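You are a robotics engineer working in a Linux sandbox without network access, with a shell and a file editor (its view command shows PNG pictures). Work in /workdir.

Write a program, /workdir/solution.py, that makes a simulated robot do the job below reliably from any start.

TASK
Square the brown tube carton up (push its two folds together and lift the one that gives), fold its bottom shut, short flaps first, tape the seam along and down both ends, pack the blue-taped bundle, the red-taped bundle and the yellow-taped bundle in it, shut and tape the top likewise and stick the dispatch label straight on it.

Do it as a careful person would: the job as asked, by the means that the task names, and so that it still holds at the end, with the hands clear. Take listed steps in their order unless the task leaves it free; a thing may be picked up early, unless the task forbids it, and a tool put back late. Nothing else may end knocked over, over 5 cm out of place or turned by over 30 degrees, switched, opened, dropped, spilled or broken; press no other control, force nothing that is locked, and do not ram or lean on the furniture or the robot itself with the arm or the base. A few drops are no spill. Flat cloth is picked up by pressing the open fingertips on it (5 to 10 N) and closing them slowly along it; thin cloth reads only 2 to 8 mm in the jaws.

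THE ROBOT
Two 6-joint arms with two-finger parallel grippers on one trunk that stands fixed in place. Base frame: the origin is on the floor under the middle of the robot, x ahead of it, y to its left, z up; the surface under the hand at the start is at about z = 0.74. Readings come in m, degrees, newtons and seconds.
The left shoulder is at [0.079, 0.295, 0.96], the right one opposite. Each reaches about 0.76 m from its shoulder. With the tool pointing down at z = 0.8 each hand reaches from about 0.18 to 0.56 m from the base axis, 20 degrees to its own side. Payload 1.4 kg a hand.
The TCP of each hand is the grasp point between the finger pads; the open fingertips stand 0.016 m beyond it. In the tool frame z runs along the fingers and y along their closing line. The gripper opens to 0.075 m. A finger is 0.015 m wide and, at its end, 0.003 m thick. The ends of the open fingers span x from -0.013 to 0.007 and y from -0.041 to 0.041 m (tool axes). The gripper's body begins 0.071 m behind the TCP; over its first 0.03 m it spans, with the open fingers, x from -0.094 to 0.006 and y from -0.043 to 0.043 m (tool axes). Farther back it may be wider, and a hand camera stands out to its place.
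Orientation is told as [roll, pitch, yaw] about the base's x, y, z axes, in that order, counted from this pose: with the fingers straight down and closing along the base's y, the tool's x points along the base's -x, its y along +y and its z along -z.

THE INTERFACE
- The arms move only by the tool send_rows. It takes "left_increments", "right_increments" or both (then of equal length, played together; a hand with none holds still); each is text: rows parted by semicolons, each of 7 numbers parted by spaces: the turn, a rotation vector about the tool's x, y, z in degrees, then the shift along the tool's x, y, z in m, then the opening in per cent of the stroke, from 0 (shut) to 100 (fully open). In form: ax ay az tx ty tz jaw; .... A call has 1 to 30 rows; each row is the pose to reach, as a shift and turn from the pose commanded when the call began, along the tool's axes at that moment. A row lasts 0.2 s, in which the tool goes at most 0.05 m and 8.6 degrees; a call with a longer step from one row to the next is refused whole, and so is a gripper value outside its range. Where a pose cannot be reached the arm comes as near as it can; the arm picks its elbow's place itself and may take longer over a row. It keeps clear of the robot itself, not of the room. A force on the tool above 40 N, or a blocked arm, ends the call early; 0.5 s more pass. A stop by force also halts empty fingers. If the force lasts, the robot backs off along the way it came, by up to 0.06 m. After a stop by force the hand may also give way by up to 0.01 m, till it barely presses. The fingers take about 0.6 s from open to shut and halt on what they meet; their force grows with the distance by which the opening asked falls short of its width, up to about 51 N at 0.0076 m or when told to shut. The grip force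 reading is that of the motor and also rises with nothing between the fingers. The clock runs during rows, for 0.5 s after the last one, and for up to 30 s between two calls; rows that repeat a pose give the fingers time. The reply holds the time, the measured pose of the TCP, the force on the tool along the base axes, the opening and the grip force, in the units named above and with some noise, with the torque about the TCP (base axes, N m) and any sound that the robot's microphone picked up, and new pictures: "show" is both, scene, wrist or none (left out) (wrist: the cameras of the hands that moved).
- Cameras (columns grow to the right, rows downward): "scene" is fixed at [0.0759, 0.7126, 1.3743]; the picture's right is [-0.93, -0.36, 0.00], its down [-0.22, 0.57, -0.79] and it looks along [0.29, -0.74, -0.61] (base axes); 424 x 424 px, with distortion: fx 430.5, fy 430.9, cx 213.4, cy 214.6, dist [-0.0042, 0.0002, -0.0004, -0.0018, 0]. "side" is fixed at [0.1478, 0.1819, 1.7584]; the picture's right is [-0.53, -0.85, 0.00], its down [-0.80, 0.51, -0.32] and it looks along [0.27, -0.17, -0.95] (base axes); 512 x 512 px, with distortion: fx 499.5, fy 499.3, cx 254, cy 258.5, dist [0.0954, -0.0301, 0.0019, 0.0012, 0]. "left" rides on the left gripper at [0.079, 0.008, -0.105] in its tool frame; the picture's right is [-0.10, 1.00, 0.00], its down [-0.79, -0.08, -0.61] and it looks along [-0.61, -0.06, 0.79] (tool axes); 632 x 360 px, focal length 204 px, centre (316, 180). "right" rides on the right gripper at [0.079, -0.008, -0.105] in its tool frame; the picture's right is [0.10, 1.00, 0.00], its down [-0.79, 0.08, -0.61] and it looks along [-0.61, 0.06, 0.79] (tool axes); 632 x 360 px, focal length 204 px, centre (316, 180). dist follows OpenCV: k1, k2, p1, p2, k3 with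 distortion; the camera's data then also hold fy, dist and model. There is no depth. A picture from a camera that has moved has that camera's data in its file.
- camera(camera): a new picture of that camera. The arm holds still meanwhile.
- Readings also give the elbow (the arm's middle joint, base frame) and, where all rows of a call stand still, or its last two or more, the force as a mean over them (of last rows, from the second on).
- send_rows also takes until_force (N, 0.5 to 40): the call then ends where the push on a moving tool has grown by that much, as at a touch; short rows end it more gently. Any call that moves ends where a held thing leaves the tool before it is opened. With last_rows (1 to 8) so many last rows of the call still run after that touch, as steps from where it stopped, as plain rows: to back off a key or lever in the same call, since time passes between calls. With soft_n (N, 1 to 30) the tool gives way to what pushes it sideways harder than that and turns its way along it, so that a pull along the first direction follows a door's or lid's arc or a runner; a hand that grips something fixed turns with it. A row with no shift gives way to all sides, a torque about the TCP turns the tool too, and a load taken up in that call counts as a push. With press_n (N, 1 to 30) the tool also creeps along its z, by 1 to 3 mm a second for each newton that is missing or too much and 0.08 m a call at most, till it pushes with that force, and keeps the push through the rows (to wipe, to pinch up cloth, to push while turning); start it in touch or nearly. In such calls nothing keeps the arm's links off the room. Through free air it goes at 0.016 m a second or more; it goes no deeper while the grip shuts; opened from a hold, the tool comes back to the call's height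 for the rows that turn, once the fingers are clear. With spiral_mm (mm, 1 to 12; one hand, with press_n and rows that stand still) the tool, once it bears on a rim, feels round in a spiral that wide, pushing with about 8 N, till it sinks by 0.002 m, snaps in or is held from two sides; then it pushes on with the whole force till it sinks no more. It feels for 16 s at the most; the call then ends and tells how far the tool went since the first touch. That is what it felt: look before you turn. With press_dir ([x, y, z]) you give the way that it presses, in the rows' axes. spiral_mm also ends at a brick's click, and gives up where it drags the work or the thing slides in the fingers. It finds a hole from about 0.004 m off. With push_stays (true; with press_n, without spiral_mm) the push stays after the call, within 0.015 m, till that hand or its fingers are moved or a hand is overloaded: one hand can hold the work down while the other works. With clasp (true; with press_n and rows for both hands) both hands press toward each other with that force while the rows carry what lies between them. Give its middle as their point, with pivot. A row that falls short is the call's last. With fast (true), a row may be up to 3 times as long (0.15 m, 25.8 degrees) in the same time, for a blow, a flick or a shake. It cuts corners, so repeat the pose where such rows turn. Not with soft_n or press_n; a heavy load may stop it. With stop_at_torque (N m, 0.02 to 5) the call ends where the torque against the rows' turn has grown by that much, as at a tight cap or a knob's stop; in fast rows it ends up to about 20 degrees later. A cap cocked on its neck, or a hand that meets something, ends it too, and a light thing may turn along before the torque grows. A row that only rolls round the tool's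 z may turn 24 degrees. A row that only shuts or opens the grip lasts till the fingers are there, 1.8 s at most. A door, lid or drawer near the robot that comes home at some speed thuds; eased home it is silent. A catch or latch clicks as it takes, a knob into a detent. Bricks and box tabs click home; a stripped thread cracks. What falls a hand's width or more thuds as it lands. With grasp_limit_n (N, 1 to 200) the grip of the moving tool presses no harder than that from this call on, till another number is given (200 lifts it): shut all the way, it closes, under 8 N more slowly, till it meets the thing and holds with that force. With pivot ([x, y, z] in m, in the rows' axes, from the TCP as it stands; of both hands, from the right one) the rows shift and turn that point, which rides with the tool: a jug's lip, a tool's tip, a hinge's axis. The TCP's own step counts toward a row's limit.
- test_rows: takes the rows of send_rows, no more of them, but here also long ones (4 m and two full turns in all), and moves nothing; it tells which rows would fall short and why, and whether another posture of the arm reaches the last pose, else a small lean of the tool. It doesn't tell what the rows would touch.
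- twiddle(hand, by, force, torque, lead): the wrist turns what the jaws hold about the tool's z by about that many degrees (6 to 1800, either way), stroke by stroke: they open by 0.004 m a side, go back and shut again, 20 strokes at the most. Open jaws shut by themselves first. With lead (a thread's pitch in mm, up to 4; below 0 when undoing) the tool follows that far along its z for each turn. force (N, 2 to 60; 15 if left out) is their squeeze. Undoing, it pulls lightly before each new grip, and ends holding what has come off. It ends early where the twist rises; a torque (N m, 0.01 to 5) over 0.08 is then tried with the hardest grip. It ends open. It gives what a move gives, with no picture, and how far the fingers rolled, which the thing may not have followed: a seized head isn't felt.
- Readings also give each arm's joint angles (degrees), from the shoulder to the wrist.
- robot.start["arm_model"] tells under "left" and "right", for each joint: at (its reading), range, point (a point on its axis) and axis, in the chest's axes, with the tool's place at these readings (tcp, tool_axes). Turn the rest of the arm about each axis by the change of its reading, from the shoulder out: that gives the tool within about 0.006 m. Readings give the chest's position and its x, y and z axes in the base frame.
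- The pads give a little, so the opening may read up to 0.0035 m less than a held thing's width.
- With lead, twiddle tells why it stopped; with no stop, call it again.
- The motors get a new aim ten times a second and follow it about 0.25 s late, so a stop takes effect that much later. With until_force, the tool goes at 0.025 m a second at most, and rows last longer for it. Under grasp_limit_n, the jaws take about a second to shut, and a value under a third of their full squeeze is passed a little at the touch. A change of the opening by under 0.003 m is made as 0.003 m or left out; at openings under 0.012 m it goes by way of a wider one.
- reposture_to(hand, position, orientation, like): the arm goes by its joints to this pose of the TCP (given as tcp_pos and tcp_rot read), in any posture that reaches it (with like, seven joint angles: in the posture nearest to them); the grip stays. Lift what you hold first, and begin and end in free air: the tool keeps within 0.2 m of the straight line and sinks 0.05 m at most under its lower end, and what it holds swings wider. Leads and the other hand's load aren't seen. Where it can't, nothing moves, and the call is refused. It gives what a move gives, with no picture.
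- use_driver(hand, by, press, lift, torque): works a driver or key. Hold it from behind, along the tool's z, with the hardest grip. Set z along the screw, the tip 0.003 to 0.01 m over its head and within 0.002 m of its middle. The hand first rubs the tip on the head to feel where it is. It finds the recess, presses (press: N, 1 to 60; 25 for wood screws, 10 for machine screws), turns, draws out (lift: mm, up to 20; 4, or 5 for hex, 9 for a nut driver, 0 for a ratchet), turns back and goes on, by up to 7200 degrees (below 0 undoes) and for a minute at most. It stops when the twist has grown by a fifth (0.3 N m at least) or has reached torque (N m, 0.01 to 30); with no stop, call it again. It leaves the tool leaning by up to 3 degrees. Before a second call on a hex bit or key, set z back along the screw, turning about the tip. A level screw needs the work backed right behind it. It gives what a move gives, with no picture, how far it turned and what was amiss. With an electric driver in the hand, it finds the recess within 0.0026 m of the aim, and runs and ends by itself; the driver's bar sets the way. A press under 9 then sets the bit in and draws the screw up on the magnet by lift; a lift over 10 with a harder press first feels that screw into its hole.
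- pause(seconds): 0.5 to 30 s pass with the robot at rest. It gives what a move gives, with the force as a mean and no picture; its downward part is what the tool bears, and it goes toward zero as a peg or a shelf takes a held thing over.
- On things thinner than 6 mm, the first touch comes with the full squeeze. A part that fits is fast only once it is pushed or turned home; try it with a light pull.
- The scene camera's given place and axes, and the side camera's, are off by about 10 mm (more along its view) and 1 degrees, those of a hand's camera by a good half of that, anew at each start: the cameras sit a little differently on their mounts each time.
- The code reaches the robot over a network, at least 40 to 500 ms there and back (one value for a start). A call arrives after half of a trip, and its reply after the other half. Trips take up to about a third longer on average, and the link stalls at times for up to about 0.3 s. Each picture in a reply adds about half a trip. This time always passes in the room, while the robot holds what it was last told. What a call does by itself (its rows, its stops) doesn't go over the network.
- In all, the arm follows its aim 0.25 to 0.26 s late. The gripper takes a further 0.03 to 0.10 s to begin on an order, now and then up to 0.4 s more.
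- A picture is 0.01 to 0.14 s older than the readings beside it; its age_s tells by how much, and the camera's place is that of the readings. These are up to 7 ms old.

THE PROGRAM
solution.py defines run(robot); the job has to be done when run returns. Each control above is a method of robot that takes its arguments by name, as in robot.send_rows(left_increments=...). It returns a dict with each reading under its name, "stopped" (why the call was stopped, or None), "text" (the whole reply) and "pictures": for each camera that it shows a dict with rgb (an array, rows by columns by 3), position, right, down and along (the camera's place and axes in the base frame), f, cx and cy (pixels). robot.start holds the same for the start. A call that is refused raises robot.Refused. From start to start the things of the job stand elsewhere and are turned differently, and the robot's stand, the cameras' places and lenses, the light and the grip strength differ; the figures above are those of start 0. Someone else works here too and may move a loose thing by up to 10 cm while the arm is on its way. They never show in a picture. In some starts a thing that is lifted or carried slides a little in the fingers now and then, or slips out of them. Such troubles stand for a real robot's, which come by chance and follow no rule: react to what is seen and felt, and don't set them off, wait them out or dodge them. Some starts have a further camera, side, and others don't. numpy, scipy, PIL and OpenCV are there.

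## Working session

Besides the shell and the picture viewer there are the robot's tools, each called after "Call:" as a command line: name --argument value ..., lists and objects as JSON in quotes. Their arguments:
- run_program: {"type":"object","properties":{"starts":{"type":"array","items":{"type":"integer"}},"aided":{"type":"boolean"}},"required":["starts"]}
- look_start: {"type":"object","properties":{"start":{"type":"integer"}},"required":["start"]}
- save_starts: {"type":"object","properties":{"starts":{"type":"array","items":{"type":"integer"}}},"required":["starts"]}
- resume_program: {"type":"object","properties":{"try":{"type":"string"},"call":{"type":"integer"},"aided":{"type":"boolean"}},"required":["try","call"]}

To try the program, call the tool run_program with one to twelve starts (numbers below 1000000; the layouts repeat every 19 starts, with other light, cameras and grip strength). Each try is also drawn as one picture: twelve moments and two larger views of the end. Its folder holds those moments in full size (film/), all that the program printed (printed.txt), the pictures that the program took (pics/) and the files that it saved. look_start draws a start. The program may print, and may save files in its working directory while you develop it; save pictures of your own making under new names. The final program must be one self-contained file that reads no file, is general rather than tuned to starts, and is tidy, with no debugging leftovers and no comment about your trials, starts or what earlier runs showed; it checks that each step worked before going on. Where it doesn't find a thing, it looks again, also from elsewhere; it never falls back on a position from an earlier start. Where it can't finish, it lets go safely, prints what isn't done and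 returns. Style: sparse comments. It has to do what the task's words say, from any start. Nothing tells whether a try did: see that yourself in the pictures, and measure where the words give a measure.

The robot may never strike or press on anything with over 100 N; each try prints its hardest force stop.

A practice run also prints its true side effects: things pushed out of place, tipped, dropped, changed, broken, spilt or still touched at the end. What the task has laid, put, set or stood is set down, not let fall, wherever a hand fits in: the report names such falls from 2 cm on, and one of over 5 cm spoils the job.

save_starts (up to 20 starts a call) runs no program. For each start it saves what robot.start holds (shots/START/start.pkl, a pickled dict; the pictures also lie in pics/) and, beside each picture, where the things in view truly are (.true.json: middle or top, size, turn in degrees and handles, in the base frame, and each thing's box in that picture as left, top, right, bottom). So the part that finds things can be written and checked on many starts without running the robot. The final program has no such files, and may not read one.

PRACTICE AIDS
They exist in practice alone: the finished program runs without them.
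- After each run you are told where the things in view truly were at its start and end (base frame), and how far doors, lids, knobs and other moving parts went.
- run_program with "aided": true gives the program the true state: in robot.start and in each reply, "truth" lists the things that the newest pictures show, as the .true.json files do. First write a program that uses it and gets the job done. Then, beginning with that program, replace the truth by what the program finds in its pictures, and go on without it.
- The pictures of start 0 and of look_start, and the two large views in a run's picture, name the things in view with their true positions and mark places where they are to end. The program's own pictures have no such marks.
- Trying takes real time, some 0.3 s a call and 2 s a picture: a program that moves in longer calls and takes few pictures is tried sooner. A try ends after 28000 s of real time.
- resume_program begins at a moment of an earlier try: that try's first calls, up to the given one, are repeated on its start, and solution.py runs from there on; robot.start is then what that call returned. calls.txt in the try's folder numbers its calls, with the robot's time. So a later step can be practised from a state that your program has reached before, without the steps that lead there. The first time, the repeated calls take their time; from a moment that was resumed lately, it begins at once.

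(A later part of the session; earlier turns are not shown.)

Call:
run_program --starts '[91,92,93,94,95,96,97,98,99,100,101,102]' --aided true

```text
start 91: the program ran to its end; ended at 1284 s after 528 calls; force stops 0; side effects: tube carton front bottom is still touched; picture: runs/146_start91/film.png
truly, at the start (base frame, m): brown tube carton middle [0.432, -0.115, 0.742], turned -73.0 degrees; blue-taped bundle middle [0.57, 0.088, 0.758], turned 103.0 degrees; brown tube carton inside top [0.39, -0.129, 0.823], turned -73.0 degrees; red-taped bundle middle [0.53, 0.165, 0.758], turned -90.0 degrees; yellow-taped bundle middle [0.44, 0.263, 0.758], turned -94.0 degrees; dispatch label middle [0.679, -0.331, 0.815], turned -97.0 degrees; brown tube carton left bottom flap middle [0.337, -0.103, 0.748], turned to 0.0 degrees (shut 90.0, open 0.0); brown tube carton front bottom flap middle [0.345, -0.142, 0.742], turned to 0.0 degrees (shut 90.0, open 0.0); brown tube carton left wall middle [0.42, -0.077, 0.748], turned to 2.0 degrees (shut 90.0, open 0.0); brown tube carton back bottom flap middle [0.393, -0.295, 0.751], turned to 0.0 degrees (shut 90.0, open 0.0); brown tube carton back wall middle [0.48, -0.268, 0.751], turned to 178.0 degrees (shut 90.0, open 0.0); brown tube carton left top flap middle [0.504, -0.051, 0.748], turned to 0.0 degrees (shut 90.0, open 0.0); brown tube carton front top flap middle [0.519, -0.088, 0.742], turned to 0.0 degrees (shut 90.0, open 0.0); brown tube carton back top flap middle [0.567, -0.241, 0.751], turned to 0.0 degrees (shut 90.0, open 0.0); leaflet middle [0.0, 0.799, 0.873], turned 0.0 degrees
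truly, at the end (base frame, m): brown tube carton middle [0.283, 0.113, 0.93], turned -43.0 degrees; blue-taped bundle middle [0.27, 0.567, 0.758], turned -153.0 degrees; red-taped bundle middle [0.336, 0.619, 0.758], turned 27.0 degrees; dispatch label middle [0.679, -0.331, 0.815], turned -97.0 degrees; brown tube carton front bottom flap middle [0.255, 0.078, 1.006], turned to 27.5 degrees (shut 90.0, open 0.0); brown tube carton right bottom flap middle [0.364, 0.075, 1.018], turned to 87.4 degrees (shut 90.0, open 0.0); brown tube carton back bottom flap middle [0.319, 0.142, 1.076], turned to 49.5 degrees (shut 90.0, open 0.0); brown tube carton right wall middle [0.416, 0.073, 0.981], turned to 89.6 degrees (shut 90.0, open 0.0); brown tube carton left bottom flap middle [0.245, 0.185, 1.024], turned to 86.8 degrees (shut 90.0, open 0.0); brown tube carton back wall middle [0.369, 0.198, 1.041], turned to 90.4 degrees (shut 90.0, open 0.0); brown tube carton right top flap middle [0.454, 0.118, 0.916], turned to 0.8 degrees (shut 90.0, open 0.0); brown tube carton left wall middle [0.237, 0.238, 0.99], turned to 89.6 degrees (shut 90.0, open 0.0); brown tube carton front top flap middle [0.324, 0.161, 0.863], turned to 0.8 degrees (shut 90.0, open 0.0); brown tube carton back top flap middle [0.409, 0.245, 0.974], turned to 0.5 degrees (shut 90.0, open 0.0); brown tube carton left top flap middle [0.276, 0.284, 0.926], turned to 0.2 degrees (shut 90.0, open 0.0); blue tape gun middle [0.443, -0.498, 0.769], turned 38.0 degrees
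truly, parts that move: brown tube carton left bottom flap turns from 90 (shut) to 0 (open) degrees: 0 at the start, 0 to 129.7 on the way, 86.8 at the end; brown tube carton front bottom flap turns from 90 (shut) to 0 (open) degrees: 0 at the start, -1.4 to 90.3 on the way, 27.5 at the end; brown tube carton left wall turns from 90 (shut) to 0 (open) degrees: 2 at the start, 2 to 117.7 on the way, 89.6 at the end; brown tube carton back bottom flap turns from 90 (shut) to 0 (open) degrees: 0 at the start, -8.1 to 90.3 on the way, 49.5 at the end; brown tube carton back wall turns from 90 (shut) to 0 (open) degrees: 178 at the start, 62.3 to 178 on the way, 90.4 at the end; brown tube carton left top flap turns from 90 (shut) to 0 (open) degrees: 0 at the start, -1.3 to 0.2 on the way, 0.2 at the end; brown tube carton front top flap turns from 90 (shut) to 0 (open) degrees: 0 at the start, -4.8 to 10.3 on the way, 0.8 at the end; brown tube carton back top flap turns from 90 (shut) to 0 (open) degrees: 0 at the start, -1.1 to 1.7 on the way, 0.5 at the end
TROUBLE close the carton cannot be made out

start 92: the program ran to its end; ended at 1464 s after 748 calls; force stops 0; side effects: none; picture: runs/146_start92/film.png
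truly, at the start (base frame, m): brown tube carton middle [0.417, -0.134, 0.742], turned -90.0 degrees; blue-taped bundle middle [0.507, 0.038, 0.758], turned 95.0 degrees; brown tube carton inside top [0.372, -0.134, 0.823], turned -90.0 degrees; red-taped bundle middle [0.532, 0.106, 0.758], turned -89.0 degrees; yellow-taped bundle middle [0.55, 0.195, 0.758], turned 77.0 degrees; dispatch label middle [0.654, -0.363, 0.815], turned -109.0 degrees; brown tube carton front bottom flap middle [0.326, -0.134, 0.742], turned to 0.0 degrees (shut 90.0, open 0.0); brown tube carton left bottom flap middle [0.33, -0.094, 0.748], turned to 0.0 degrees (shut 90.0, open 0.0); brown tube carton back bottom flap middle [0.325, -0.294, 0.751], turned to 0.0 degrees (shut 90.0, open 0.0); brown tube carton left wall middle [0.417, -0.094, 0.748], turned to 2.0 degrees (shut 90.0, open 0.0); brown tube carton back wall middle [0.416, -0.294, 0.751], turned to 178.0 degrees (shut 90.0, open 0.0); brown tube carton right bottom flap middle [0.329, -0.334, 0.745], turned to -0.0 degrees (shut 90.0, open 0.0); brown tube carton right wall middle [0.416, -0.334, 0.745], turned to 2.0 degrees (shut 90.0, open 0.0); brown tube carton left top flap middle [0.505, -0.094, 0.748], turned to 0.0 degrees (shut 90.0, open 0.0); brown tube carton front top flap middle [0.508, -0.134, 0.742], turned to 0.0 degrees (shut 90.0, open 0.0); brown tube carton back top flap middle [0.508, -0.294, 0.751], turned to 0.0 degrees (shut 90.0, open 0.0)
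truly, at the end (base frame, m): brown tube carton middle [0.409, -0.115, 0.792], turned 145.0 degrees; dispatch label middle [0.423, -0.075, 0.845], turned -124.0 degrees; blue tape gun middle [0.494, -0.548, 0.769], turned 6.0 degrees; brown tube carton front top flap middle [0.432, -0.081, 0.843], turned to 90.1 degrees (shut 90.0, open 0.0); brown tube carton left top flap middle [0.522, -0.094, 0.839], turned to 89.8 degrees (shut 90.0, open 0.0); brown tube carton front bottom flap middle [0.432, -0.081, 0.742], turned to 90.0 degrees (shut 90.0, open 0.0); brown tube carton right top flap middle [0.389, -0.001, 0.839], turned to 89.9 degrees (shut 90.0, open 0.0); brown tube carton left wall middle [0.556, -0.117, 0.792], turned to 89.8 degrees (shut 90.0, open 0.0); brown tube carton right wall middle [0.356, 0.022, 0.792], turned to 89.8 degrees (shut 90.0, open 0.0)
truly, parts that move: brown tube carton front bottom flap turns from 90 (shut) to 0 (open) degrees: 0 at the start, -11.8 to 90.3 on the way, 90 at the end; brown tube carton left bottom flap turns from 90 (shut) to 0 (open) degrees: 0 at the start, 0 to 130.1 on the way, 89.7 at the end; brown tube carton back bottom flap turns from 90 (shut) to 0 (open) degrees: 0 at the start, -9.1 to 90.3 on the way, 90 at the end; brown tube carton left wall turns from 90 (shut) to 0 (open) degrees: 2 at the start, 2 to 119.5 on the way, 89.8 at the end; brown tube carton back wall turns from 90 (shut) to 0 (open) degrees: 178 at the start, 60.5 to 178 on the way, 90.2 at the end; brown tube carton right bottom flap turns from 90 (shut) to 0 (open) degrees: -0 at the start, -0 to 107.3 on the way, 89.7 at the end; brown tube carton right wall turns from 90 (shut) to 0 (open) degrees: 2 at the start, 2 to 119.5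 on the way, 89.8 at the end; brown tube carton left top flap turns from 90 (shut) to 0 (open) degrees: 0 at the start, -5.5 to 105.2 on the way, 89.8 at the end

start 93: the program ran to its end; ended at 1553 s after 825 calls; force stops 0; side effects: none; picture: runs/146_start93/film.png
truly, at the start (base frame, m): brown tube carton middle [0.36, -0.09, 0.742], turned -90.0 degrees; blue-taped bundle middle [0.376, 0.097, 0.758], turned -97.0 degrees; brown tube carton inside top [0.315, -0.09, 0.823], turned -90.0 degrees; red-taped bundle middle [0.348, 0.184, 0.758], turned 96.0 degrees; yellow-taped bundle middle [0.426, 0.324, 0.758], turned 135.0 degrees; dispatch label middle [0.585, -0.3, 0.815], turned -90.0 degrees; brown tube carton left bottom flap middle [0.273, -0.05, 0.748], turned to 0.0 degrees (shut 90.0, open 0.0); brown tube carton front bottom flap middle [0.269, -0.09, 0.742], turned to 0.0 degrees (shut 90.0, open 0.0); brown tube carton left wall middle [0.36, -0.05, 0.748], turned to 2.0 degrees (shut 90.0, open 0.0); brown tube carton left top flap middle [0.447, -0.05, 0.748], turned to 0.0 degrees (shut 90.0, open 0.0); brown tube carton back bottom flap middle [0.269, -0.25, 0.751], turned to 0.0 degrees (shut 90.0, open 0.0); brown tube carton back wall middle [0.36, -0.25, 0.751], turned to 178.0 degrees (shut 90.0, open 0.0); brown tube carton front top flap middle [0.451, -0.09, 0.742], turned to 0.0 degrees (shut 90.0, open 0.0); brown tube carton back top flap middle [0.451, -0.25, 0.751], turned to 0.0 degrees (shut 90.0, open 0.0); leaflet middle [0.724, 0.01, 0.873], turned -90.0 degrees
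truly, at the end (base frame, m): brown tube carton middle [0.404, -0.129, 0.792], turned 146.0 degrees; dispatch label middle [0.423, -0.094, 0.845], turned -124.0 degrees; blue tape gun middle [0.392, -0.496, 0.769], turned 5.0 degrees; brown tube carton front top flap middle [0.426, -0.096, 0.843], turned to 90.2 degrees (shut 90.0, open 0.0); brown tube carton left top flap middle [0.517, -0.107, 0.839], turned to 89.9 degrees (shut 90.0, open 0.0); nylon parts holder middle [-0.028, 0.542, 0.756], turned 180.0 degrees; slotted rotor middle [-0.028, 0.614, 0.785], turned 0.0 degrees; label feeder middle [0.611, -0.3, 0.777], turned -90.0 degrees; brown tube carton right top flap middle [0.382, -0.016, 0.839], turned to 89.9 degrees (shut 90.0, open 0.0); brown tube carton left wall middle [0.55, -0.129, 0.792], turned to 89.8 degrees (shut 90.0, open 0.0)
truly, parts that move: brown tube carton left bottom flap turns from 90 (shut) to 0 (open) degrees: 0 at the start, 0 to 129.8 on the way, 89.7 at the end; brown tube carton front bottom flap turns from 90 (shut) to 0 (open) degrees: 0 at the start, -10.9 to 90.3 on the way, 90 at the end; brown tube carton left wall turns from 90 (shut) to 0 (open) degrees: 2 at the start, 2 to 120.4 on the way, 89.8 at the end; brown tube carton left top flap turns from 90 (shut) to 0 (open) degrees: 0 at the start, -1.5 to 103.2 on the way, 89.9 at the end; brown tube carton back bottom flap turns from 90 (shut) to 0 (open) degrees: 0 at the start, -11.9 to 90.3 on the way, 90 at the end; brown tube carton back wall turns from 90 (shut) to 0 (open) degrees: 178 at the start, 59.6 to 178 on the way, 90.2 at the end; brown tube carton front top flap turns from 90 (shut) to 0 (open) degrees: 0 at the start, -15.8 to 90.3 on the way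, 90.2 at the end; brown tube carton back top flap turns from 90 (shut) to 0 (open) degrees: 0 at the start, -14.5 to 90.3 on the way, 90.1 at the end

start 94: the program ran to its end; ended at 1598 s after 817 calls; force stops 0; side effects: none; picture: runs/146_start94/film.png
truly, at the start (base frame, m): brown tube carton middle [0.362, -0.19, 0.742], turned -74.0 degrees; blue-taped bundle middle [0.498, 0.016, 0.758], turned 1.0 degrees; brown tube carton inside top [0.319, -0.203, 0.823], turned -74.0 degrees; red-taped bundle middle [0.367, 0.262, 0.758], turned -99.0 degrees; yellow-taped bundle middle [0.265, 0.121, 0.758], turned -70.0 degrees; dispatch label middle [0.605, -0.357, 0.815], turned -72.0 degrees; brown tube carton left bottom flap middle [0.267, -0.176, 0.748], turned to 0.0 degrees (shut 90.0, open 0.0); brown tube carton left wall middle [0.351, -0.151, 0.748], turned to 2.0 degrees (shut 90.0, open 0.0); brown tube carton front bottom flap middle [0.275, -0.216, 0.742], turned to 0.0 degrees (shut 90.0, open 0.0); brown tube carton left top flap middle [0.435, -0.127, 0.748], turned to 0.0 degrees (shut 90.0, open 0.0); brown tube carton front top flap middle [0.45, -0.164, 0.742], turned to 0.0 degrees (shut 90.0, open 0.0); brown tube carton back bottom flap middle [0.32, -0.369, 0.751], turned to 0.0 degrees (shut 90.0, open 0.0); brown tube carton back wall middle [0.407, -0.343, 0.751], turned to 178.0 degrees (shut 90.0, open 0.0); brown tube carton back top flap middle [0.495, -0.318, 0.751], turned to 0.0 degrees (shut 90.0, open 0.0); leaflet middle [0.664, -0.022, 0.873], turned -91.0 degrees
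truly, at the end (base frame, m): brown tube carton middle [0.335, -0.218, 0.792], turned 130.0 degrees; dispatch label middle [0.36, -0.189, 0.845], turned -140.0 degrees; brown tube carton front top flap middle [0.366, -0.191, 0.843], turned to 90.1 degrees (shut 90.0, open 0.0); blue tape gun middle [0.343, -0.546, 0.769], turned 6.0 degrees; brown tube carton left top flap middle [0.45, -0.227, 0.839], turned to 89.8 degrees (shut 90.0, open 0.0); brown tube carton left wall middle [0.477, -0.258, 0.792], turned to 90.0 degrees (shut 90.0, open 0.0); brown tube carton back top flap middle [0.429, -0.138, 0.843], turned to 90.1 degrees (shut 90.0, open 0.0); brown tube carton right top flap middle [0.345, -0.103, 0.839], turned to 89.8 degrees (shut 90.0, open 0.0); brown tube carton right wall middle [0.319, -0.072, 0.792], turned to 90.0 degrees (shut 90.0, open 0.0); brown tube carton back wall middle [0.46, -0.112, 0.792], turned to 90.0 degrees (shut 90.0, open 0.0); label feeder middle [0.63, -0.349, 0.777], turned -72.0 degrees
truly, parts that move: brown tube carton left bottom flap turns from 90 (shut) to 0 (open) degrees: 0 at the start, -0.5 to 111.6 on the way, 89.7 at the end; brown tube carton left wall turns from 90 (shut) to 0 (open) degrees: 2 at the start, 2 to 120.4 on the way, 90 at the end; brown tube carton front bottom flap turns from 90 (shut) to 0 (open) degrees: 0 at the start, -1.5 to 90.3 on the way, 90 at the end; brown tube carton left top flap turns from 90 (shut) to 0 (open) degrees: 0 at the start, -6 to 100.9 on the way, 89.8 at the end; brown tube carton front top flap turns from 90 (shut) to 0 (open) degrees: 0 at the start, -16 to 90.3 on the way, 90.1 at the end; brown tube carton back bottom flap turns from 90 (shut) to 0 (open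) degrees: 0 at the start, -12.8 to 90.3 on the way, 90 at the end; brown tube carton back wall turns from 90 (shut) to 0 (open) degrees: 178 at the start, 59.6 to 178 on the way, 90 at the end; brown tube carton back top flap turns from 90 (shut) to 0 (open) degrees: 0 at the start, -14.4 to 90.3 on the way, 90.1 at the end

start 95: the program ran to its end; ended at 3180 s after 1613 calls; force stops 0; side effects: none; picture: runs/146_start95/film.png
truly, at the start (base frame, m): brown tube carton middle [0.345, -0.054, 0.742], turned -101.0 degrees; blue-taped bundle middle [0.341, 0.131, 0.758], turned -95.0 degrees; brown tube carton inside top [0.301, -0.046, 0.823], turned -101.0 degrees; red-taped bundle middle [0.407, 0.256, 0.758], turned -101.0 degrees; yellow-taped bundle middle [0.415, 0.342, 0.758], turned 91.0 degrees; dispatch label middle [0.518, -0.234, 0.815], turned -88.0 degrees; brown tube carton back wall middle [0.315, -0.211, 0.751], turned to 178.0 degrees (shut 90.0, open 0.0); brown tube carton left wall middle [0.352, -0.015, 0.748], turned to 2.0 degrees (shut 90.0, open 0.0); brown tube carton front bottom flap middle [0.255, -0.037, 0.742], turned to 0.0 degrees (shut 90.0, open 0.0); brown tube carton back bottom flap middle [0.225, -0.194, 0.751], turned to 0.0 degrees (shut 90.0, open 0.0); brown tube carton left bottom flap middle [0.267, 0.002, 0.748], turned to 0.0 degrees (shut 90.0, open 0.0); brown tube carton front top flap middle [0.434, -0.071, 0.742], turned to 0.0 degrees (shut 90.0, open 0.0); brown tube carton back top flap middle [0.404, -0.228, 0.751], turned to 0.0 degrees (shut 90.0, open 0.0); brown tube carton left top flap middle [0.438, -0.031, 0.748], turned to 0.0 degrees (shut 90.0, open 0.0);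 label feeder middle [0.543, -0.233, 0.777], turned -88.0 degrees; blue tape gun middle [0.343, -0.448, 0.769], turned 5.0 degrees
truly, at the end (base frame, m): brown tube carton middle [0.315, 0.124, 0.742], turned -88.0 degrees; blue-taped bundle middle [0.504, 0.394, 0.758], turned -99.0 degrees; brown tube carton inside top [0.271, 0.123, 0.823], turned -88.0 degrees; red-taped bundle middle [0.193, 0.452, 0.758], turned -103.0 degrees; yellow-taped bundle middle [0.406, 0.477, 0.758], turned 83.0 degrees; dispatch label middle [0.518, -0.234, 0.815], turned -88.0 degrees; brown tube carton front top flap middle [0.407, 0.127, 0.742], turned to 0.0 degrees (shut 90.0, open 0.0); brown tube carton left top flap middle [0.401, 0.167, 0.748], turned to 0.3 degrees (shut 90.0, open 0.0); brown tube carton right top flap middle [0.408, -0.073, 0.745], turned to 0.9 degrees (shut 90.0, open 0.0); label feeder middle [0.543, -0.233, 0.777], turned -88.0 degrees; brown tube carton back top flap middle [0.411, -0.033, 0.752], turned to -0.5 degrees (shut 90.0, open 0.0); brown tube carton left wall middle [0.314, 0.164, 0.748], turned to 2.0 degrees (shut 90.0, open 0.0); brown tube carton back wall middle [0.32, -0.036, 0.751], turned to 178.0 degrees (shut 90.0, open 0.0); leaflet middle [0.652, 0.084, 0.873], turned -92.0 degrees; brown tube carton right bottom flap middle [0.234, -0.078, 0.745], turned to 0.1 degrees (shut 90.0, open 0.0); brown tube carton back bottom flap middle [0.228, -0.038, 0.751], turned to 0.2 degrees (shut 90.0, open 0.0)
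truly, parts that move: brown tube carton back wall turns from 90 (shut) to 0 (open) degrees: 178 at the start, 151.4 to 178 on the way, 178 at the end; brown tube carton left wall turns from 90 (shut) to 0 (open) degrees: 2 at the start, 2 to 28.6 on the way, 2 at the end; brown tube carton front bottom flap turns from 90 (shut) to 0 (open) degrees: 0 at the start, 0 to 0.7 on the way, 0.5 at the end; brown tube carton back bottom flap turns from 90 (shut) to 0 (open) degrees: 0 at the start, 0 to 0.2 on the way, 0.2 at the end; brown tube carton left bottom flap turns from 90 (shut) to 0 (open) degrees: 0 at the start, -0.2 to 0 on the way, -0.2 at the end; brown tube carton front top flap turns from 90 (shut) to 0 (open) degrees: 0 at the start, -2.2 to 0.3 on the way, 0 at the end; brown tube carton back top flap turns from 90 (shut) to 0 (open) degrees: 0 at the start, -1.5 to 0.5 on the way, -0.5 at the end; brown tube carton left top flap turns from 90 (shut) to 0 (open) degrees: 0 at the start, 0 to 3.3 on the way, 0.3 at the end
TROUBLE square_up the fingertip has missed the flap's rim

start 96: the program ran to its end; ended at 1446 s after 803 calls; force stops 0; side effects: none; picture: runs/146_start96/film.png
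truly, at the start (base frame, m): brown tube carton middle [0.331, -0.141, 0.742], turned -77.0 degrees; blue-taped bundle middle [0.366, 0.041, 0.758], turned -94.0 degrees; brown tube carton inside top [0.287, -0.151, 0.823], turned -77.0 degrees; red-taped bundle middle [0.408, 0.126, 0.758], turned -92.0 degrees; yellow-taped bundle middle [0.42, 0.266, 0.758], turned 133.0 degrees; dispatch label middle [0.587, -0.348, 0.815], turned -93.0 degrees; brown tube carton left wall middle [0.322, -0.102, 0.748], turned to 2.0 degrees (shut 90.0, open 0.0); brown tube carton left bottom flap middle [0.236, -0.121, 0.748], turned to 0.0 degrees (shut 90.0, open 0.0); brown tube carton front bottom flap middle [0.241, -0.161, 0.742], turned to 0.0 degrees (shut 90.0, open 0.0); brown tube carton left top flap middle [0.407, -0.082, 0.748], turned to 0.0 degrees (shut 90.0, open 0.0); brown tube carton front top flap middle [0.42, -0.12, 0.742], turned to 0.0 degrees (shut 90.0, open 0.0); brown tube carton back wall middle [0.366, -0.297, 0.751], turned to 178.0 degrees (shut 90.0, open 0.0); brown tube carton back bottom flap middle [0.277, -0.317, 0.751], turned to 0.0 degrees (shut 90.0, open 0.0); brown tube carton back top flap middle [0.455, -0.276, 0.751], turned to 0.0 degrees (shut 90.0, open 0.0); brown tube carton right top flap middle [0.46, -0.316, 0.745], turned to -0.0 degrees (shut 90.0, open 0.0); leaflet middle [0.68, 0.023, 0.873], turned -100.0 degrees
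truly, at the end (base frame, m): brown tube carton middle [0.286, -0.111, 0.792], turned 116.0 degrees; dispatch label middle [0.326, -0.096, 0.845], turned 24.0 degrees; blue tape gun middle [0.393, -0.546, 0.769], turned 6.0 degrees; brown tube carton left top flap middle [0.395, -0.149, 0.839], turned to 89.9 degrees (shut 90.0, open 0.0); brown tube carton left wall middle [0.413, -0.185, 0.792], turned to 89.9 degrees (shut 90.0, open 0.0); brown tube carton front top flap middle [0.323, -0.093, 0.843], turned to 90.2 degrees (shut 90.0, open 0.0); brown tube carton back top flap middle [0.397, -0.058, 0.843], turned to 90.1 degrees (shut 90.0, open 0.0); slotted rotor middle [-0.028, 0.564, 0.785], turned 0.0 degrees; nylon parts holder middle [-0.028, 0.492, 0.756], turned 180.0 degrees; label feeder middle [0.613, -0.349, 0.777], turned -93.0 degrees; brown tube carton right top flap middle [0.325, -0.002, 0.839], turned to 89.9 degrees (shut 90.0, open 0.0); brown tube carton back wall middle [0.434, -0.04, 0.792], turned to 90.1 degrees (shut 90.0, open 0.0)
truly, parts that move: brown tube carton left wall turns from 90 (shut) to 0 (open) degrees: 2 at the start, 2 to 119.9 on the way, 89.9 at the end; brown tube carton left bottom flap turns from 90 (shut) to 0 (open) degrees: 0 at the start, -0.4 to 102.7 on the way, 89.7 at the end; brown tube carton front bottom flap turns from 90 (shut) to 0 (open) degrees: 0 at the start, -1.5 to 90.3 on the way, 90 at the end; brown tube carton left top flap turns from 90 (shut) to 0 (open) degrees: 0 at the start, -6.5 to 103.8 on the way, 89.9 at the end; brown tube carton front top flap turns from 90 (shut) to 0 (open) degrees: 0 at the start, -16.4 to 90.3 on the way, 90.2 at the end; brown tube carton back wall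 turns from 90 (shut) to 0 (open) degrees: 178 at the start, 60.1 to 178 on the way, 90.1 at the end; brown tube carton back bottom flap turns from 90 (shut) to 0 (open) degrees: 0 at the start, -10.5 to 90.3 on the way, 90 at the end; brown tube carton back top flap turns from 90 (shut) to 0 (open) degrees: 0 at the start, -3.2 to 90.3 on the way, 90.1 at the end

start 97: the program ran to its end; ended at 1682 s after 1045 calls; force stops 0; side effects: none; picture: runs/146_start97/film.png
truly, at the start (base frame, m): brown tube carton middle [0.389, -0.238, 0.742], turned -90.0 degrees; blue-taped bundle middle [0.552, -0.115, 0.758], turned 7.0 degrees; brown tube carton inside top [0.344, -0.237, 0.823], turned -90.0 degrees; red-taped bundle middle [0.377, 0.029, 0.758], turned -84.0 degrees; yellow-taped bundle middle [0.332, 0.158, 0.758], turned -116.0 degrees; dispatch label middle [0.56, -0.427, 0.815], turned -106.0 degrees; brown tube carton front bottom flap middle [0.298, -0.237, 0.742], turned to 0.0 degrees (shut 90.0, open 0.0); brown tube carton left bottom flap middle [0.302, -0.197, 0.748], turned to 0.0 degrees (shut 90.0, open 0.0); brown tube carton back bottom flap middle [0.297, -0.397, 0.751], turned to 0.0 degrees (shut 90.0, open 0.0); brown tube carton left wall middle [0.389, -0.197, 0.748], turned to 2.0 degrees (shut 90.0, open 0.0); brown tube carton back wall middle [0.388, -0.397, 0.751], turned to 178.0 degrees (shut 90.0, open 0.0); brown tube carton left top flap middle [0.477, -0.198, 0.748], turned to 0.0 degrees (shut 90.0, open 0.0); brown tube carton front top flap middle [0.48, -0.238, 0.742], turned to 0.0 degrees (shut 90.0, open 0.0); brown tube carton back top flap middle [0.479, -0.398, 0.751], turned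 to 0.0 degrees (shut 90.0, open 0.0); label feeder middle [0.585, -0.434, 0.777], turned -106.0 degrees; blue tape gun middle [0.393, -0.598, 0.769], turned 5.0 degrees
truly, at the end (base frame, m): brown tube carton middle [0.404, -0.178, 0.792], turned 144.0 degrees; dispatch label middle [0.422, -0.142, 0.845], turned -125.0 degrees; blue tape gun middle [0.393, -0.598, 0.769], turned 5.0 degrees; brown tube carton front top flap middle [0.428, -0.145, 0.843], turned to 90.1 degrees (shut 90.0, open 0.0); ball bearing middle [0.045, 0.38, 0.744], turned 180.0 degrees; ball bearing middle [0.045, 0.45, 0.744], turned 180.0 degrees; brown tube carton left top flap middle [0.518, -0.159, 0.839], turned to 89.8 degrees (shut 90.0, open 0.0); slotted rotor middle [-0.028, 0.514, 0.785], turned 0.0 degrees; brown tube carton right top flap middle [0.386, -0.064, 0.839], turned to 89.8 degrees (shut 90.0, open 0.0); label feeder middle [0.586, -0.434, 0.777], turned -105.0 degrees; nylon parts holder middle [-0.028, 0.442, 0.756], turned 180.0 degrees; brown tube carton left wall middle [0.551, -0.182, 0.792], turned to 89.9 degrees (shut 90.0, open 0.0); brown tube carton back top flap middle [0.475, -0.078, 0.843], turned to 90.1 degrees (shut 90.0, open 0.0); brown tube carton right wall middle [0.353, -0.041, 0.792], turned to 89.9 degrees (shut 90.0, open 0.0)
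truly, parts that move: brown tube carton front bottom flap turns from 90 (shut) to 0 (open) degrees: 0 at the start, -11.9 to 90.3 on the way, 90 at the end; brown tube carton left bottom flap turns from 90 (shut) to 0 (open) degrees: 0 at the start, -2.6 to 123.8 on the way, 89.7 at the end; brown tube carton back bottom flap turns from 90 (shut) to 0 (open) degrees: 0 at the start, -14.3 to 90.3 on the way, 90 at the end; brown tube carton left wall turns from 90 (shut) to 0 (open) degrees: 2 at the start, 2 to 118.3 on the way, 89.9 at the end; brown tube carton back wall turns from 90 (shut) to 0 (open) degrees: 178 at the start, 61.7 to 178 on the way, 90.1 at the end; brown tube carton left top flap turns from 90 (shut) to 0 (open) degrees: 0 at the start, 0 to 104.8 on the way, 89.8 at the end; brown tube carton front top flap turns from 90 (shut) to 0 (open) degrees: 0 at the start, -8.8 to 90.3 on the way, 90.1 at the end; brown tube carton back top flap turns from 90 (shut) to 0 (open) degrees: 0 at the start, -3.1 to 90.3 on the way, 90.1 at the end

start 98: the program ran to its end; ended at 1693 s after 1019 calls; force stops 2, the hardest at 40 N; side effects: none; picture: runs/146_start98/film.png
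truly, at the start (base frame, m): brown tube carton middle [0.482, 0.205, 0.742], turned -42.0 degrees; blue-taped bundle middle [0.378, 0.347, 0.758], turned -43.0 degrees; brown tube carton inside top [0.452, 0.172, 0.823], turned -42.0 degrees; red-taped bundle middle [0.323, 0.437, 0.758], turned -38.0 degrees; yellow-taped bundle middle [0.235, 0.526, 0.758], turned -31.0 degrees; dispatch label middle [0.759, 0.217, 0.815], turned -45.0 degrees; brown tube carton left bottom flap middle [0.393, 0.168, 0.748], turned to 0.0 degrees (shut 90.0, open 0.0); brown tube carton front bottom flap middle [0.42, 0.138, 0.742], turned to 0.0 degrees (shut 90.0, open 0.0); brown tube carton left wall middle [0.452, 0.232, 0.748], turned to 2.0 degrees (shut 90.0, open 0.0); brown tube carton left top flap middle [0.511, 0.297, 0.748], turned to 0.0 degrees (shut 90.0, open 0.0); brown tube carton back bottom flap middle [0.538, 0.03, 0.751], turned to 0.0 degrees (shut 90.0, open 0.0); brown tube carton right bottom flap middle [0.571, 0.006, 0.745], turned to -0.0 degrees (shut 90.0, open 0.0); brown tube carton front top flap middle [0.543, 0.273, 0.742], turned to 0.0 degrees (shut 90.0, open 0.0); brown tube carton back wall middle [0.6, 0.097, 0.751], turned to 178.0 degrees (shut 90.0, open 0.0); brown tube carton right wall middle [0.63, 0.07, 0.745], turned to 2.0 degrees (shut 90.0, open 0.0); leaflet middle [0.601, 0.538, 0.873], turned -47.0 degrees
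truly, at the end (base frame, m): brown tube carton middle [0.41, 0.028, 0.792], turned 144.0 degrees; dispatch label middle [0.736, 0.214, 0.815], turned -66.0 degrees; label feeder middle [0.729, 0.24, 0.777], turned -71.0 degrees; brown tube carton back wall middle [0.507, 0.16, 0.792], turned to 90.1 degrees (shut 90.0, open 0.0); brown tube carton back top flap middle [0.483, 0.127, 0.843], turned to 90.3 degrees (shut 90.0, open 0.0); brown tube carton left top flap middle [0.524, 0.046, 0.839], turned to 90.0 degrees (shut 90.0, open 0.0); brown tube carton left wall middle [0.557, 0.022, 0.792], turned to 89.9 degrees (shut 90.0, open 0.0); brown tube carton front top flap middle [0.434, 0.061, 0.843], turned to 90.2 degrees (shut 90.0, open 0.0); brown tube carton right top flap middle [0.393, 0.142, 0.839], turned to 90.0 degrees (shut 90.0, open 0.0); brown tube carton front bottom flap middle [0.434, 0.061, 0.742], turned to 90.0 degrees (shut 90.0, open 0.0); blue tape gun middle [0.63, -0.135, 0.769], turned 65.0 degrees; brown tube carton right wall middle [0.361, 0.166, 0.792], turned to 89.9 degrees (shut 90.0, open 0.0); leaflet middle [0.601, 0.538, 0.873], turned -47.0 degrees
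truly, parts that move: brown tube carton left bottom flap turns from 90 (shut) to 0 (open) degrees: 0 at the start, -0.3 to 129.9 on the way, 89.7 at the end; brown tube carton front bottom flap turns from 90 (shut) to 0 (open) degrees: 0 at the start, -1.8 to 90.3 on the way, 90 at the end; brown tube carton left wall turns from 90 (shut) to 0 (open) degrees: 2 at the start, 2 to 118.6 on the way, 89.9 at the end; brown tube carton left top flap turns from 90 (shut) to 0 (open) degrees: 0 at the start, -2.1 to 101.6 on the way, 90 at the end; brown tube carton back bottom flap turns from 90 (shut) to 0 (open) degrees: 0 at the start, -8.1 to 90.3 on the way, 90 at the end; brown tube carton right bottom flap turns from 90 (shut) to 0 (open) degrees: -0 at the start, -1.3 to 104.9 on the way, 89.7 at the end; brown tube carton front top flap turns from 90 (shut) to 0 (open) degrees: 0 at the start, -15.2 to 90.3 on the way, 90.2 at the end; brown tube carton back wall turns from 90 (shut) to 0 (open) degrees: 178 at the start, 61.4 to 178 on the way, 90.1 at the end
TROUBLE stick a move was cut short (stopped in row 6 (left hand): the held thing left the tool; the commanded pose is now the measured one)

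start 99: the program ran to its end; ended at 1416 s after 852 calls; force stops 0; side effects: none; picture: runs/146_start99/film.png
truly, at the start (base frame, m): brown tube carton middle [0.343, -0.011, 0.742], turned -71.0 degrees; blue-taped bundle middle [0.445, 0.187, 0.758], turned -94.0 degrees; brown tube carton inside top [0.301, -0.025, 0.823], turned -71.0 degrees; red-taped bundle middle [0.477, 0.265, 0.758], turned -89.0 degrees; yellow-taped bundle middle [0.498, 0.382, 0.758], turned 109.0 degrees; dispatch label middle [0.705, -0.185, 0.815], turned -101.0 degrees; brown tube carton front bottom flap middle [0.257, -0.04, 0.742], turned to 0.0 degrees (shut 90.0, open 0.0); brown tube carton back wall middle [0.394, -0.162, 0.751], turned to 178.0 degrees (shut 90.0, open 0.0); brown tube carton back bottom flap middle [0.308, -0.191, 0.751], turned to 0.0 degrees (shut 90.0, open 0.0); brown tube carton left bottom flap middle [0.247, -0.001, 0.748], turned to 0.0 degrees (shut 90.0, open 0.0); brown tube carton left wall middle [0.33, 0.027, 0.748], turned to 2.0 degrees (shut 90.0, open 0.0); brown tube carton front top flap middle [0.429, 0.019, 0.742], turned to 0.0 degrees (shut 90.0, open 0.0); brown tube carton back top flap middle [0.481, -0.133, 0.751], turned to 0.0 degrees (shut 90.0, open 0.0); brown tube carton left top flap middle [0.413, 0.055, 0.748], turned to 0.0 degrees (shut 90.0, open 0.0); brown tube carton right top flap middle [0.49, -0.172, 0.745], turned to -0.0 degrees (shut 90.0, open 0.0); blue tape gun middle [0.444, -0.398, 0.769], turned 5.0 degrees
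truly, at the end (base frame, m): brown tube carton middle [0.349, -0.018, 0.792], turned 135.0 degrees; dispatch label middle [0.386, 0.011, 0.845], turned -135.0 degrees; blue tape gun middle [0.44, -0.397, 0.769], turned 7.0 degrees; brown tube carton right wall middle [0.321, 0.126, 0.792], turned to 89.8 degrees (shut 90.0, open 0.0); brown tube carton right top flap middle [0.349, 0.097, 0.839], turned to 89.8 degrees (shut 90.0, open 0.0); brown tube carton back top flap middle [0.436, 0.069, 0.843], turned to 90.1 degrees (shut 90.0, open 0.0); brown tube carton back wall middle [0.464, 0.098, 0.792], turned to 90.2 degrees (shut 90.0, open 0.0); brown tube carton front top flap middle [0.377, 0.01, 0.843], turned to 90.1 degrees (shut 90.0, open 0.0)
truly, parts that move: brown tube carton front bottom flap turns from 90 (shut) to 0 (open) degrees: 0 at the start, -1.6 to 90.3 on the way, 90 at the end; brown tube carton back wall turns from 90 (shut) to 0 (open) degrees: 178 at the start, 58.2 to 178 on the way, 90.2 at the end; brown tube carton back bottom flap turns from 90 (shut) to 0 (open) degrees: 0 at the start, -10.4 to 90.3 on the way, 90 at the end; brown tube carton left bottom flap turns from 90 (shut) to 0 (open) degrees: 0 at the start, 0 to 105.3 on the way, 89.7 at the end; brown tube carton left wall turns from 90 (shut) to 0 (open) degrees: 2 at the start, 2 to 121.8 on the way, 89.8 at the end; brown tube carton front top flap turns from 90 (shut) to 0 (open) degrees: 0 at the start, -5.8 to 90.3 on the way, 90.1 at the end; brown tube carton back top flap turns from 90 (shut) to 0 (open) degrees: 0 at the start, -2.9 to 90.3 on the way, 90.1 at the end; brown tube carton left top flap turns from 90 (shut) to 0 (open) degrees: 0 at the start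, -2.8 to 103.9 on the way, 89.8 at the end

start 100: the program ran to its end; ended at 1473 s after 818 calls; force stops 0; side effects: none; picture: runs/146_start100/film.png
truly, at the start (base frame, m): brown tube carton middle [0.46, -0.09, 0.742], turned -90.0 degrees; blue-taped bundle middle [0.435, 0.068, 0.758], turned 86.0 degrees; brown tube carton inside top [0.415, -0.09, 0.823], turned -90.0 degrees; red-taped bundle middle [0.426, 0.141, 0.758], turned -94.0 degrees; yellow-taped bundle middle [0.574, 0.281, 0.758], turned -51.0 degrees; dispatch label middle [0.685, -0.3, 0.815], turned -90.0 degrees; brown tube carton front bottom flap middle [0.369, -0.09, 0.742], turned to 0.0 degrees (shut 90.0, open 0.0); brown tube carton left bottom flap middle [0.373, -0.05, 0.748], turned to 0.0 degrees (shut 90.0, open 0.0); brown tube carton back bottom flap middle [0.369, -0.25, 0.751], turned to 0.0 degrees (shut 90.0, open 0.0); brown tube carton right bottom flap middle [0.372, -0.29, 0.745], turned to -0.0 degrees (shut 90.0, open 0.0); brown tube carton left wall middle [0.46, -0.05, 0.748], turned to 2.0 degrees (shut 90.0, open 0.0); brown tube carton back wall middle [0.46, -0.25, 0.751], turned to 178.0 degrees (shut 90.0, open 0.0); brown tube carton right wall middle [0.46, -0.29, 0.745], turned to 2.0 degrees (shut 90.0, open 0.0); brown tube carton left top flap middle [0.547, -0.05, 0.748], turned to 0.0 degrees (shut 90.0, open 0.0); brown tube carton front top flap middle [0.551, -0.09, 0.742], turned to 0.0 degrees (shut 90.0, open 0.0); brown tube carton back top flap middle [0.551, -0.25, 0.751], turned to 0.0 degrees (shut 90.0, open 0.0)
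truly, at the end (base frame, m): brown tube carton middle [0.41, -0.142, 0.792], turned 147.0 degrees; dispatch label middle [0.426, -0.103, 0.845], turned -123.0 degrees; blue tape gun middle [0.491, -0.496, 0.769], turned 6.0 degrees; brown tube carton front top flap middle [0.432, -0.108, 0.843], turned to 90.2 degrees (shut 90.0, open 0.0); brown tube carton left top flap middle [0.522, -0.117, 0.839], turned to 89.9 degrees (shut 90.0, open 0.0); brown tube carton right top flap middle [0.385, -0.029, 0.839], turned to 89.9 degrees (shut 90.0, open 0.0); brown tube carton back top flap middle [0.476, -0.038, 0.843], turned to 90.1 degrees (shut 90.0, open 0.0)
truly, parts that move: brown tube carton front bottom flap turns from 90 (shut) to 0 (open) degrees: 0 at the start, -1.5 to 90.3 on the way, 90 at the end; brown tube carton left bottom flap turns from 90 (shut) to 0 (open) degrees: 0 at the start, -1.8 to 132.9 on the way, 89.7 at the end; brown tube carton back bottom flap turns from 90 (shut) to 0 (open) degrees: 0 at the start, -8 to 90.3 on the way, 90 at the end; brown tube carton right bottom flap turns from 90 (shut) to 0 (open) degrees: -0 at the start, -0 to 114.8 on the way, 89.7 at the end; brown tube carton left wall turns from 90 (shut) to 0 (open) degrees: 2 at the start, 2 to 119.2 on the way, 89.8 at the end; brown tube carton back wall turns from 90 (shut) to 0 (open) degrees: 178 at the start, 60.8 to 178 on the way, 90.2 at the end; brown tube carton right wall turns from 90 (shut) to 0 (open) degrees: 2 at the start, 2 to 119.2 on the way, 89.8 at the end; brown tube carton left top flap turns from 90 (shut) to 0 (open) degrees: 0 at the start, -4.9 to 105.8 on the way, 89.9 at the end

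start 101: the program ran to its end; ended at 1373 s after 729 calls; force stops 0; side effects: none; picture: runs/146_start101/film.png
truly, at the start (base frame, m): brown tube carton middle [0.383, -0.091, 0.742], turned -94.0 degrees; blue-taped bundle middle [0.542, -0.088, 0.758], turned 177.0 degrees; brown tube carton inside top [0.339, -0.088, 0.823], turned -94.0 degrees; red-taped bundle middle [0.422, 0.1, 0.758], turned -81.0 degrees; yellow-taped bundle middle [0.454, 0.2, 0.758], turned 86.0 degrees; dispatch label middle [0.641, -0.356, 0.815], turned -113.0 degrees; brown tube carton left bottom flap middle [0.299, -0.045, 0.748], turned to 0.0 degrees (shut 90.0, open 0.0); brown tube carton back bottom flap middle [0.281, -0.244, 0.751], turned to 0.0 degrees (shut 90.0, open 0.0); brown tube carton left wall middle [0.386, -0.051, 0.748], turned to 2.0 degrees (shut 90.0, open 0.0); brown tube carton back wall middle [0.372, -0.251, 0.751], turned to 178.0 degrees (shut 90.0, open 0.0); brown tube carton front bottom flap middle [0.292, -0.085, 0.742], turned to 0.0 degrees (shut 90.0, open 0.0); brown tube carton right wall middle [0.369, -0.291, 0.745], turned to 2.0 degrees (shut 90.0, open 0.0); brown tube carton left top flap middle [0.473, -0.057, 0.748], turned to 0.0 degrees (shut 90.0, open 0.0); brown tube carton back top flap middle [0.463, -0.257, 0.751], turned to 0.0 degrees (shut 90.0, open 0.0); brown tube carton front top flap middle [0.474, -0.097, 0.742], turned to 0.0 degrees (shut 90.0, open 0.0); leaflet middle [0.708, -0.039, 0.873], turned -87.0 degrees
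truly, at the end (base frame, m): brown tube carton middle [0.387, -0.18, 0.792], turned 136.0 degrees; dispatch label middle [0.44, -0.172, 0.845], turned -134.0 degrees; blue tape gun middle [0.392, -0.548, 0.769], turned 5.0 degrees; brown tube carton front top flap middle [0.416, -0.151, 0.843], turned to 90.1 degrees (shut 90.0, open 0.0); brown tube carton left top flap middle [0.503, -0.178, 0.839], turned to 89.8 degrees (shut 90.0, open 0.0); brown tube carton left wall middle [0.532, -0.206, 0.792], turned to 89.9 degrees (shut 90.0, open 0.0); brown tube carton right top flap middle [0.387, -0.064, 0.839], turned to 89.8 degrees (shut 90.0, open 0.0); brown tube carton back top flap middle [0.474, -0.092, 0.843], turned to 90.1 degrees (shut 90.0, open 0.0); brown tube carton right wall middle [0.358, -0.036, 0.792], turned to 89.9 degrees (shut 90.0, open 0.0); label feeder middle [0.665, -0.366, 0.777], turned -113.0 degrees
truly, parts that move: brown tube carton left bottom flap turns from 90 (shut) to 0 (open) degrees: 0 at the start, -1.9 to 131.3 on the way, 89.7 at the end; brown tube carton back bottom flap turns from 90 (shut) to 0 (open) degrees: 0 at the start, -12.2 to 90.3 on the way, 90 at the end; brown tube carton left wall turns from 90 (shut) to 0 (open) degrees: 2 at the start, 2 to 120.4 on the way, 89.9 at the end; brown tube carton back wall turns from 90 (shut) to 0 (open) degrees: 178 at the start, 59.6 to 178 on the way, 90.1 at the end; brown tube carton front bottom flap turns from 90 (shut) to 0 (open) degrees: 0 at the start, -10.7 to 90.3 on the way, 90 at the end; brown tube carton right wall turns from 90 (shut) to 0 (open) degrees: 2 at the start, 2 to 120.4 on the way, 89.9 at the end; brown tube carton left top flap turns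 from 90 (shut) to 0 (open) degrees: 0 at the start, -1.7 to 105.3 on the way, 89.8 at the end; brown tube carton back top flap turns from 90 (shut) to 0 (open) degrees: 0 at the start, -1.3 to 90.3 on the way, 90.1 at the end

start 102: the program ran to its end; ended at 1421 s after 834 calls; force stops 0; side effects: none; picture: runs/146_start102/film.png
truly, at the start (base frame, m): brown tube carton middle [0.505, -0.138, 0.742], turned -95.0 degrees; blue-taped bundle middle [0.547, 0.083, 0.758], turned -86.0 degrees; brown tube carton inside top [0.461, -0.134, 0.823], turned -95.0 degrees; red-taped bundle middle [0.535, 0.157, 0.758], turned -92.0 degrees; yellow-taped bundle middle [0.539, 0.31, 0.758], turned 20.0 degrees; dispatch label middle [0.714, -0.306, 0.815], turned -117.0 degrees; brown tube carton front bottom flap middle [0.414, -0.13, 0.742], turned to 0.0 degrees (shut 90.0, open 0.0); brown tube carton back bottom flap middle [0.4, -0.289, 0.751], turned to 0.0 degrees (shut 90.0, open 0.0); brown tube carton left bottom flap middle [0.422, -0.09, 0.748], turned to 0.0 degrees (shut 90.0, open 0.0); brown tube carton back wall middle [0.49, -0.297, 0.751], turned to 178.0 degrees (shut 90.0, open 0.0); brown tube carton left wall middle [0.509, -0.098, 0.748], turned to 2.0 degrees (shut 90.0, open 0.0); ball bearing middle [0.145, 0.48, 0.744], turned 180.0 degrees; fibre vane middle [0.072, 0.462, 0.755], turned 0.0 degrees; brown tube carton front top flap middle [0.596, -0.147, 0.742], turned to 0.0 degrees (shut 90.0, open 0.0); nylon parts holder middle [0.072, 0.542, 0.756], turned 180.0 degrees; brown tube carton left top flap middle [0.596, -0.106, 0.748], turned to 0.0 degrees (shut 90.0, open 0.0)
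truly, at the end (base frame, m): brown tube carton middle [0.44, -0.09, 0.792], turned 152.0 degrees; dispatch label middle [0.448, -0.05, 0.845], turned -116.0 degrees; ball bearing middle [0.145, 0.48, 0.744], turned 180.0 degrees; fibre vane middle [0.072, 0.462, 0.755], turned 0.0 degrees; blue tape gun middle [0.494, -0.499, 0.769], turned 5.0 degrees; nylon parts holder middle [0.072, 0.542, 0.756], turned 180.0 degrees; brown tube carton front top flap middle [0.46, -0.054, 0.843], turned to 90.2 degrees (shut 90.0, open 0.0); brown tube carton right wall middle [0.371, 0.04, 0.792], turned to 89.9 degrees (shut 90.0, open 0.0); brown tube carton right top flap middle [0.407, 0.021, 0.839], turned to 89.9 degrees (shut 90.0, open 0.0)
truly, parts that move: brown tube carton front bottom flap turns from 90 (shut) to 0 (open) degrees: 0 at the start, -11.8 to 90.3 on the way, 90 at the end; brown tube carton back bottom flap turns from 90 (shut) to 0 (open) degrees: 0 at the start, -6.8 to 90.3 on the way, 90 at the end; brown tube carton left bottom flap turns from 90 (shut) to 0 (open) degrees: 0 at the start, -0.2 to 130.3 on the way, 89.7 at the end; brown tube carton back wall turns from 90 (shut) to 0 (open) degrees: 178 at the start, 62.6 to 178 on the way, 90.1 at the end; brown tube carton left wall turns from 90 (shut) to 0 (open) degrees: 2 at the start, 2 to 117.4 on the way, 89.9 at the end; brown tube carton front top flap turns from 90 (shut) to 0 (open) degrees: 0 at the start, -14.8 to 90.3 on the way, 90.2 at the end; brown tube carton left top flap turns from 90 (shut) to 0 (open) degrees: 0 at the start, -1.5 to 101.5 on the way, 89.9 at the end; brown tube carton back top flap turns from 90 (shut) to 0 (open) degrees: 0 at the start, -0.4 to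 90.3 on the way, 90.1 at the end
```

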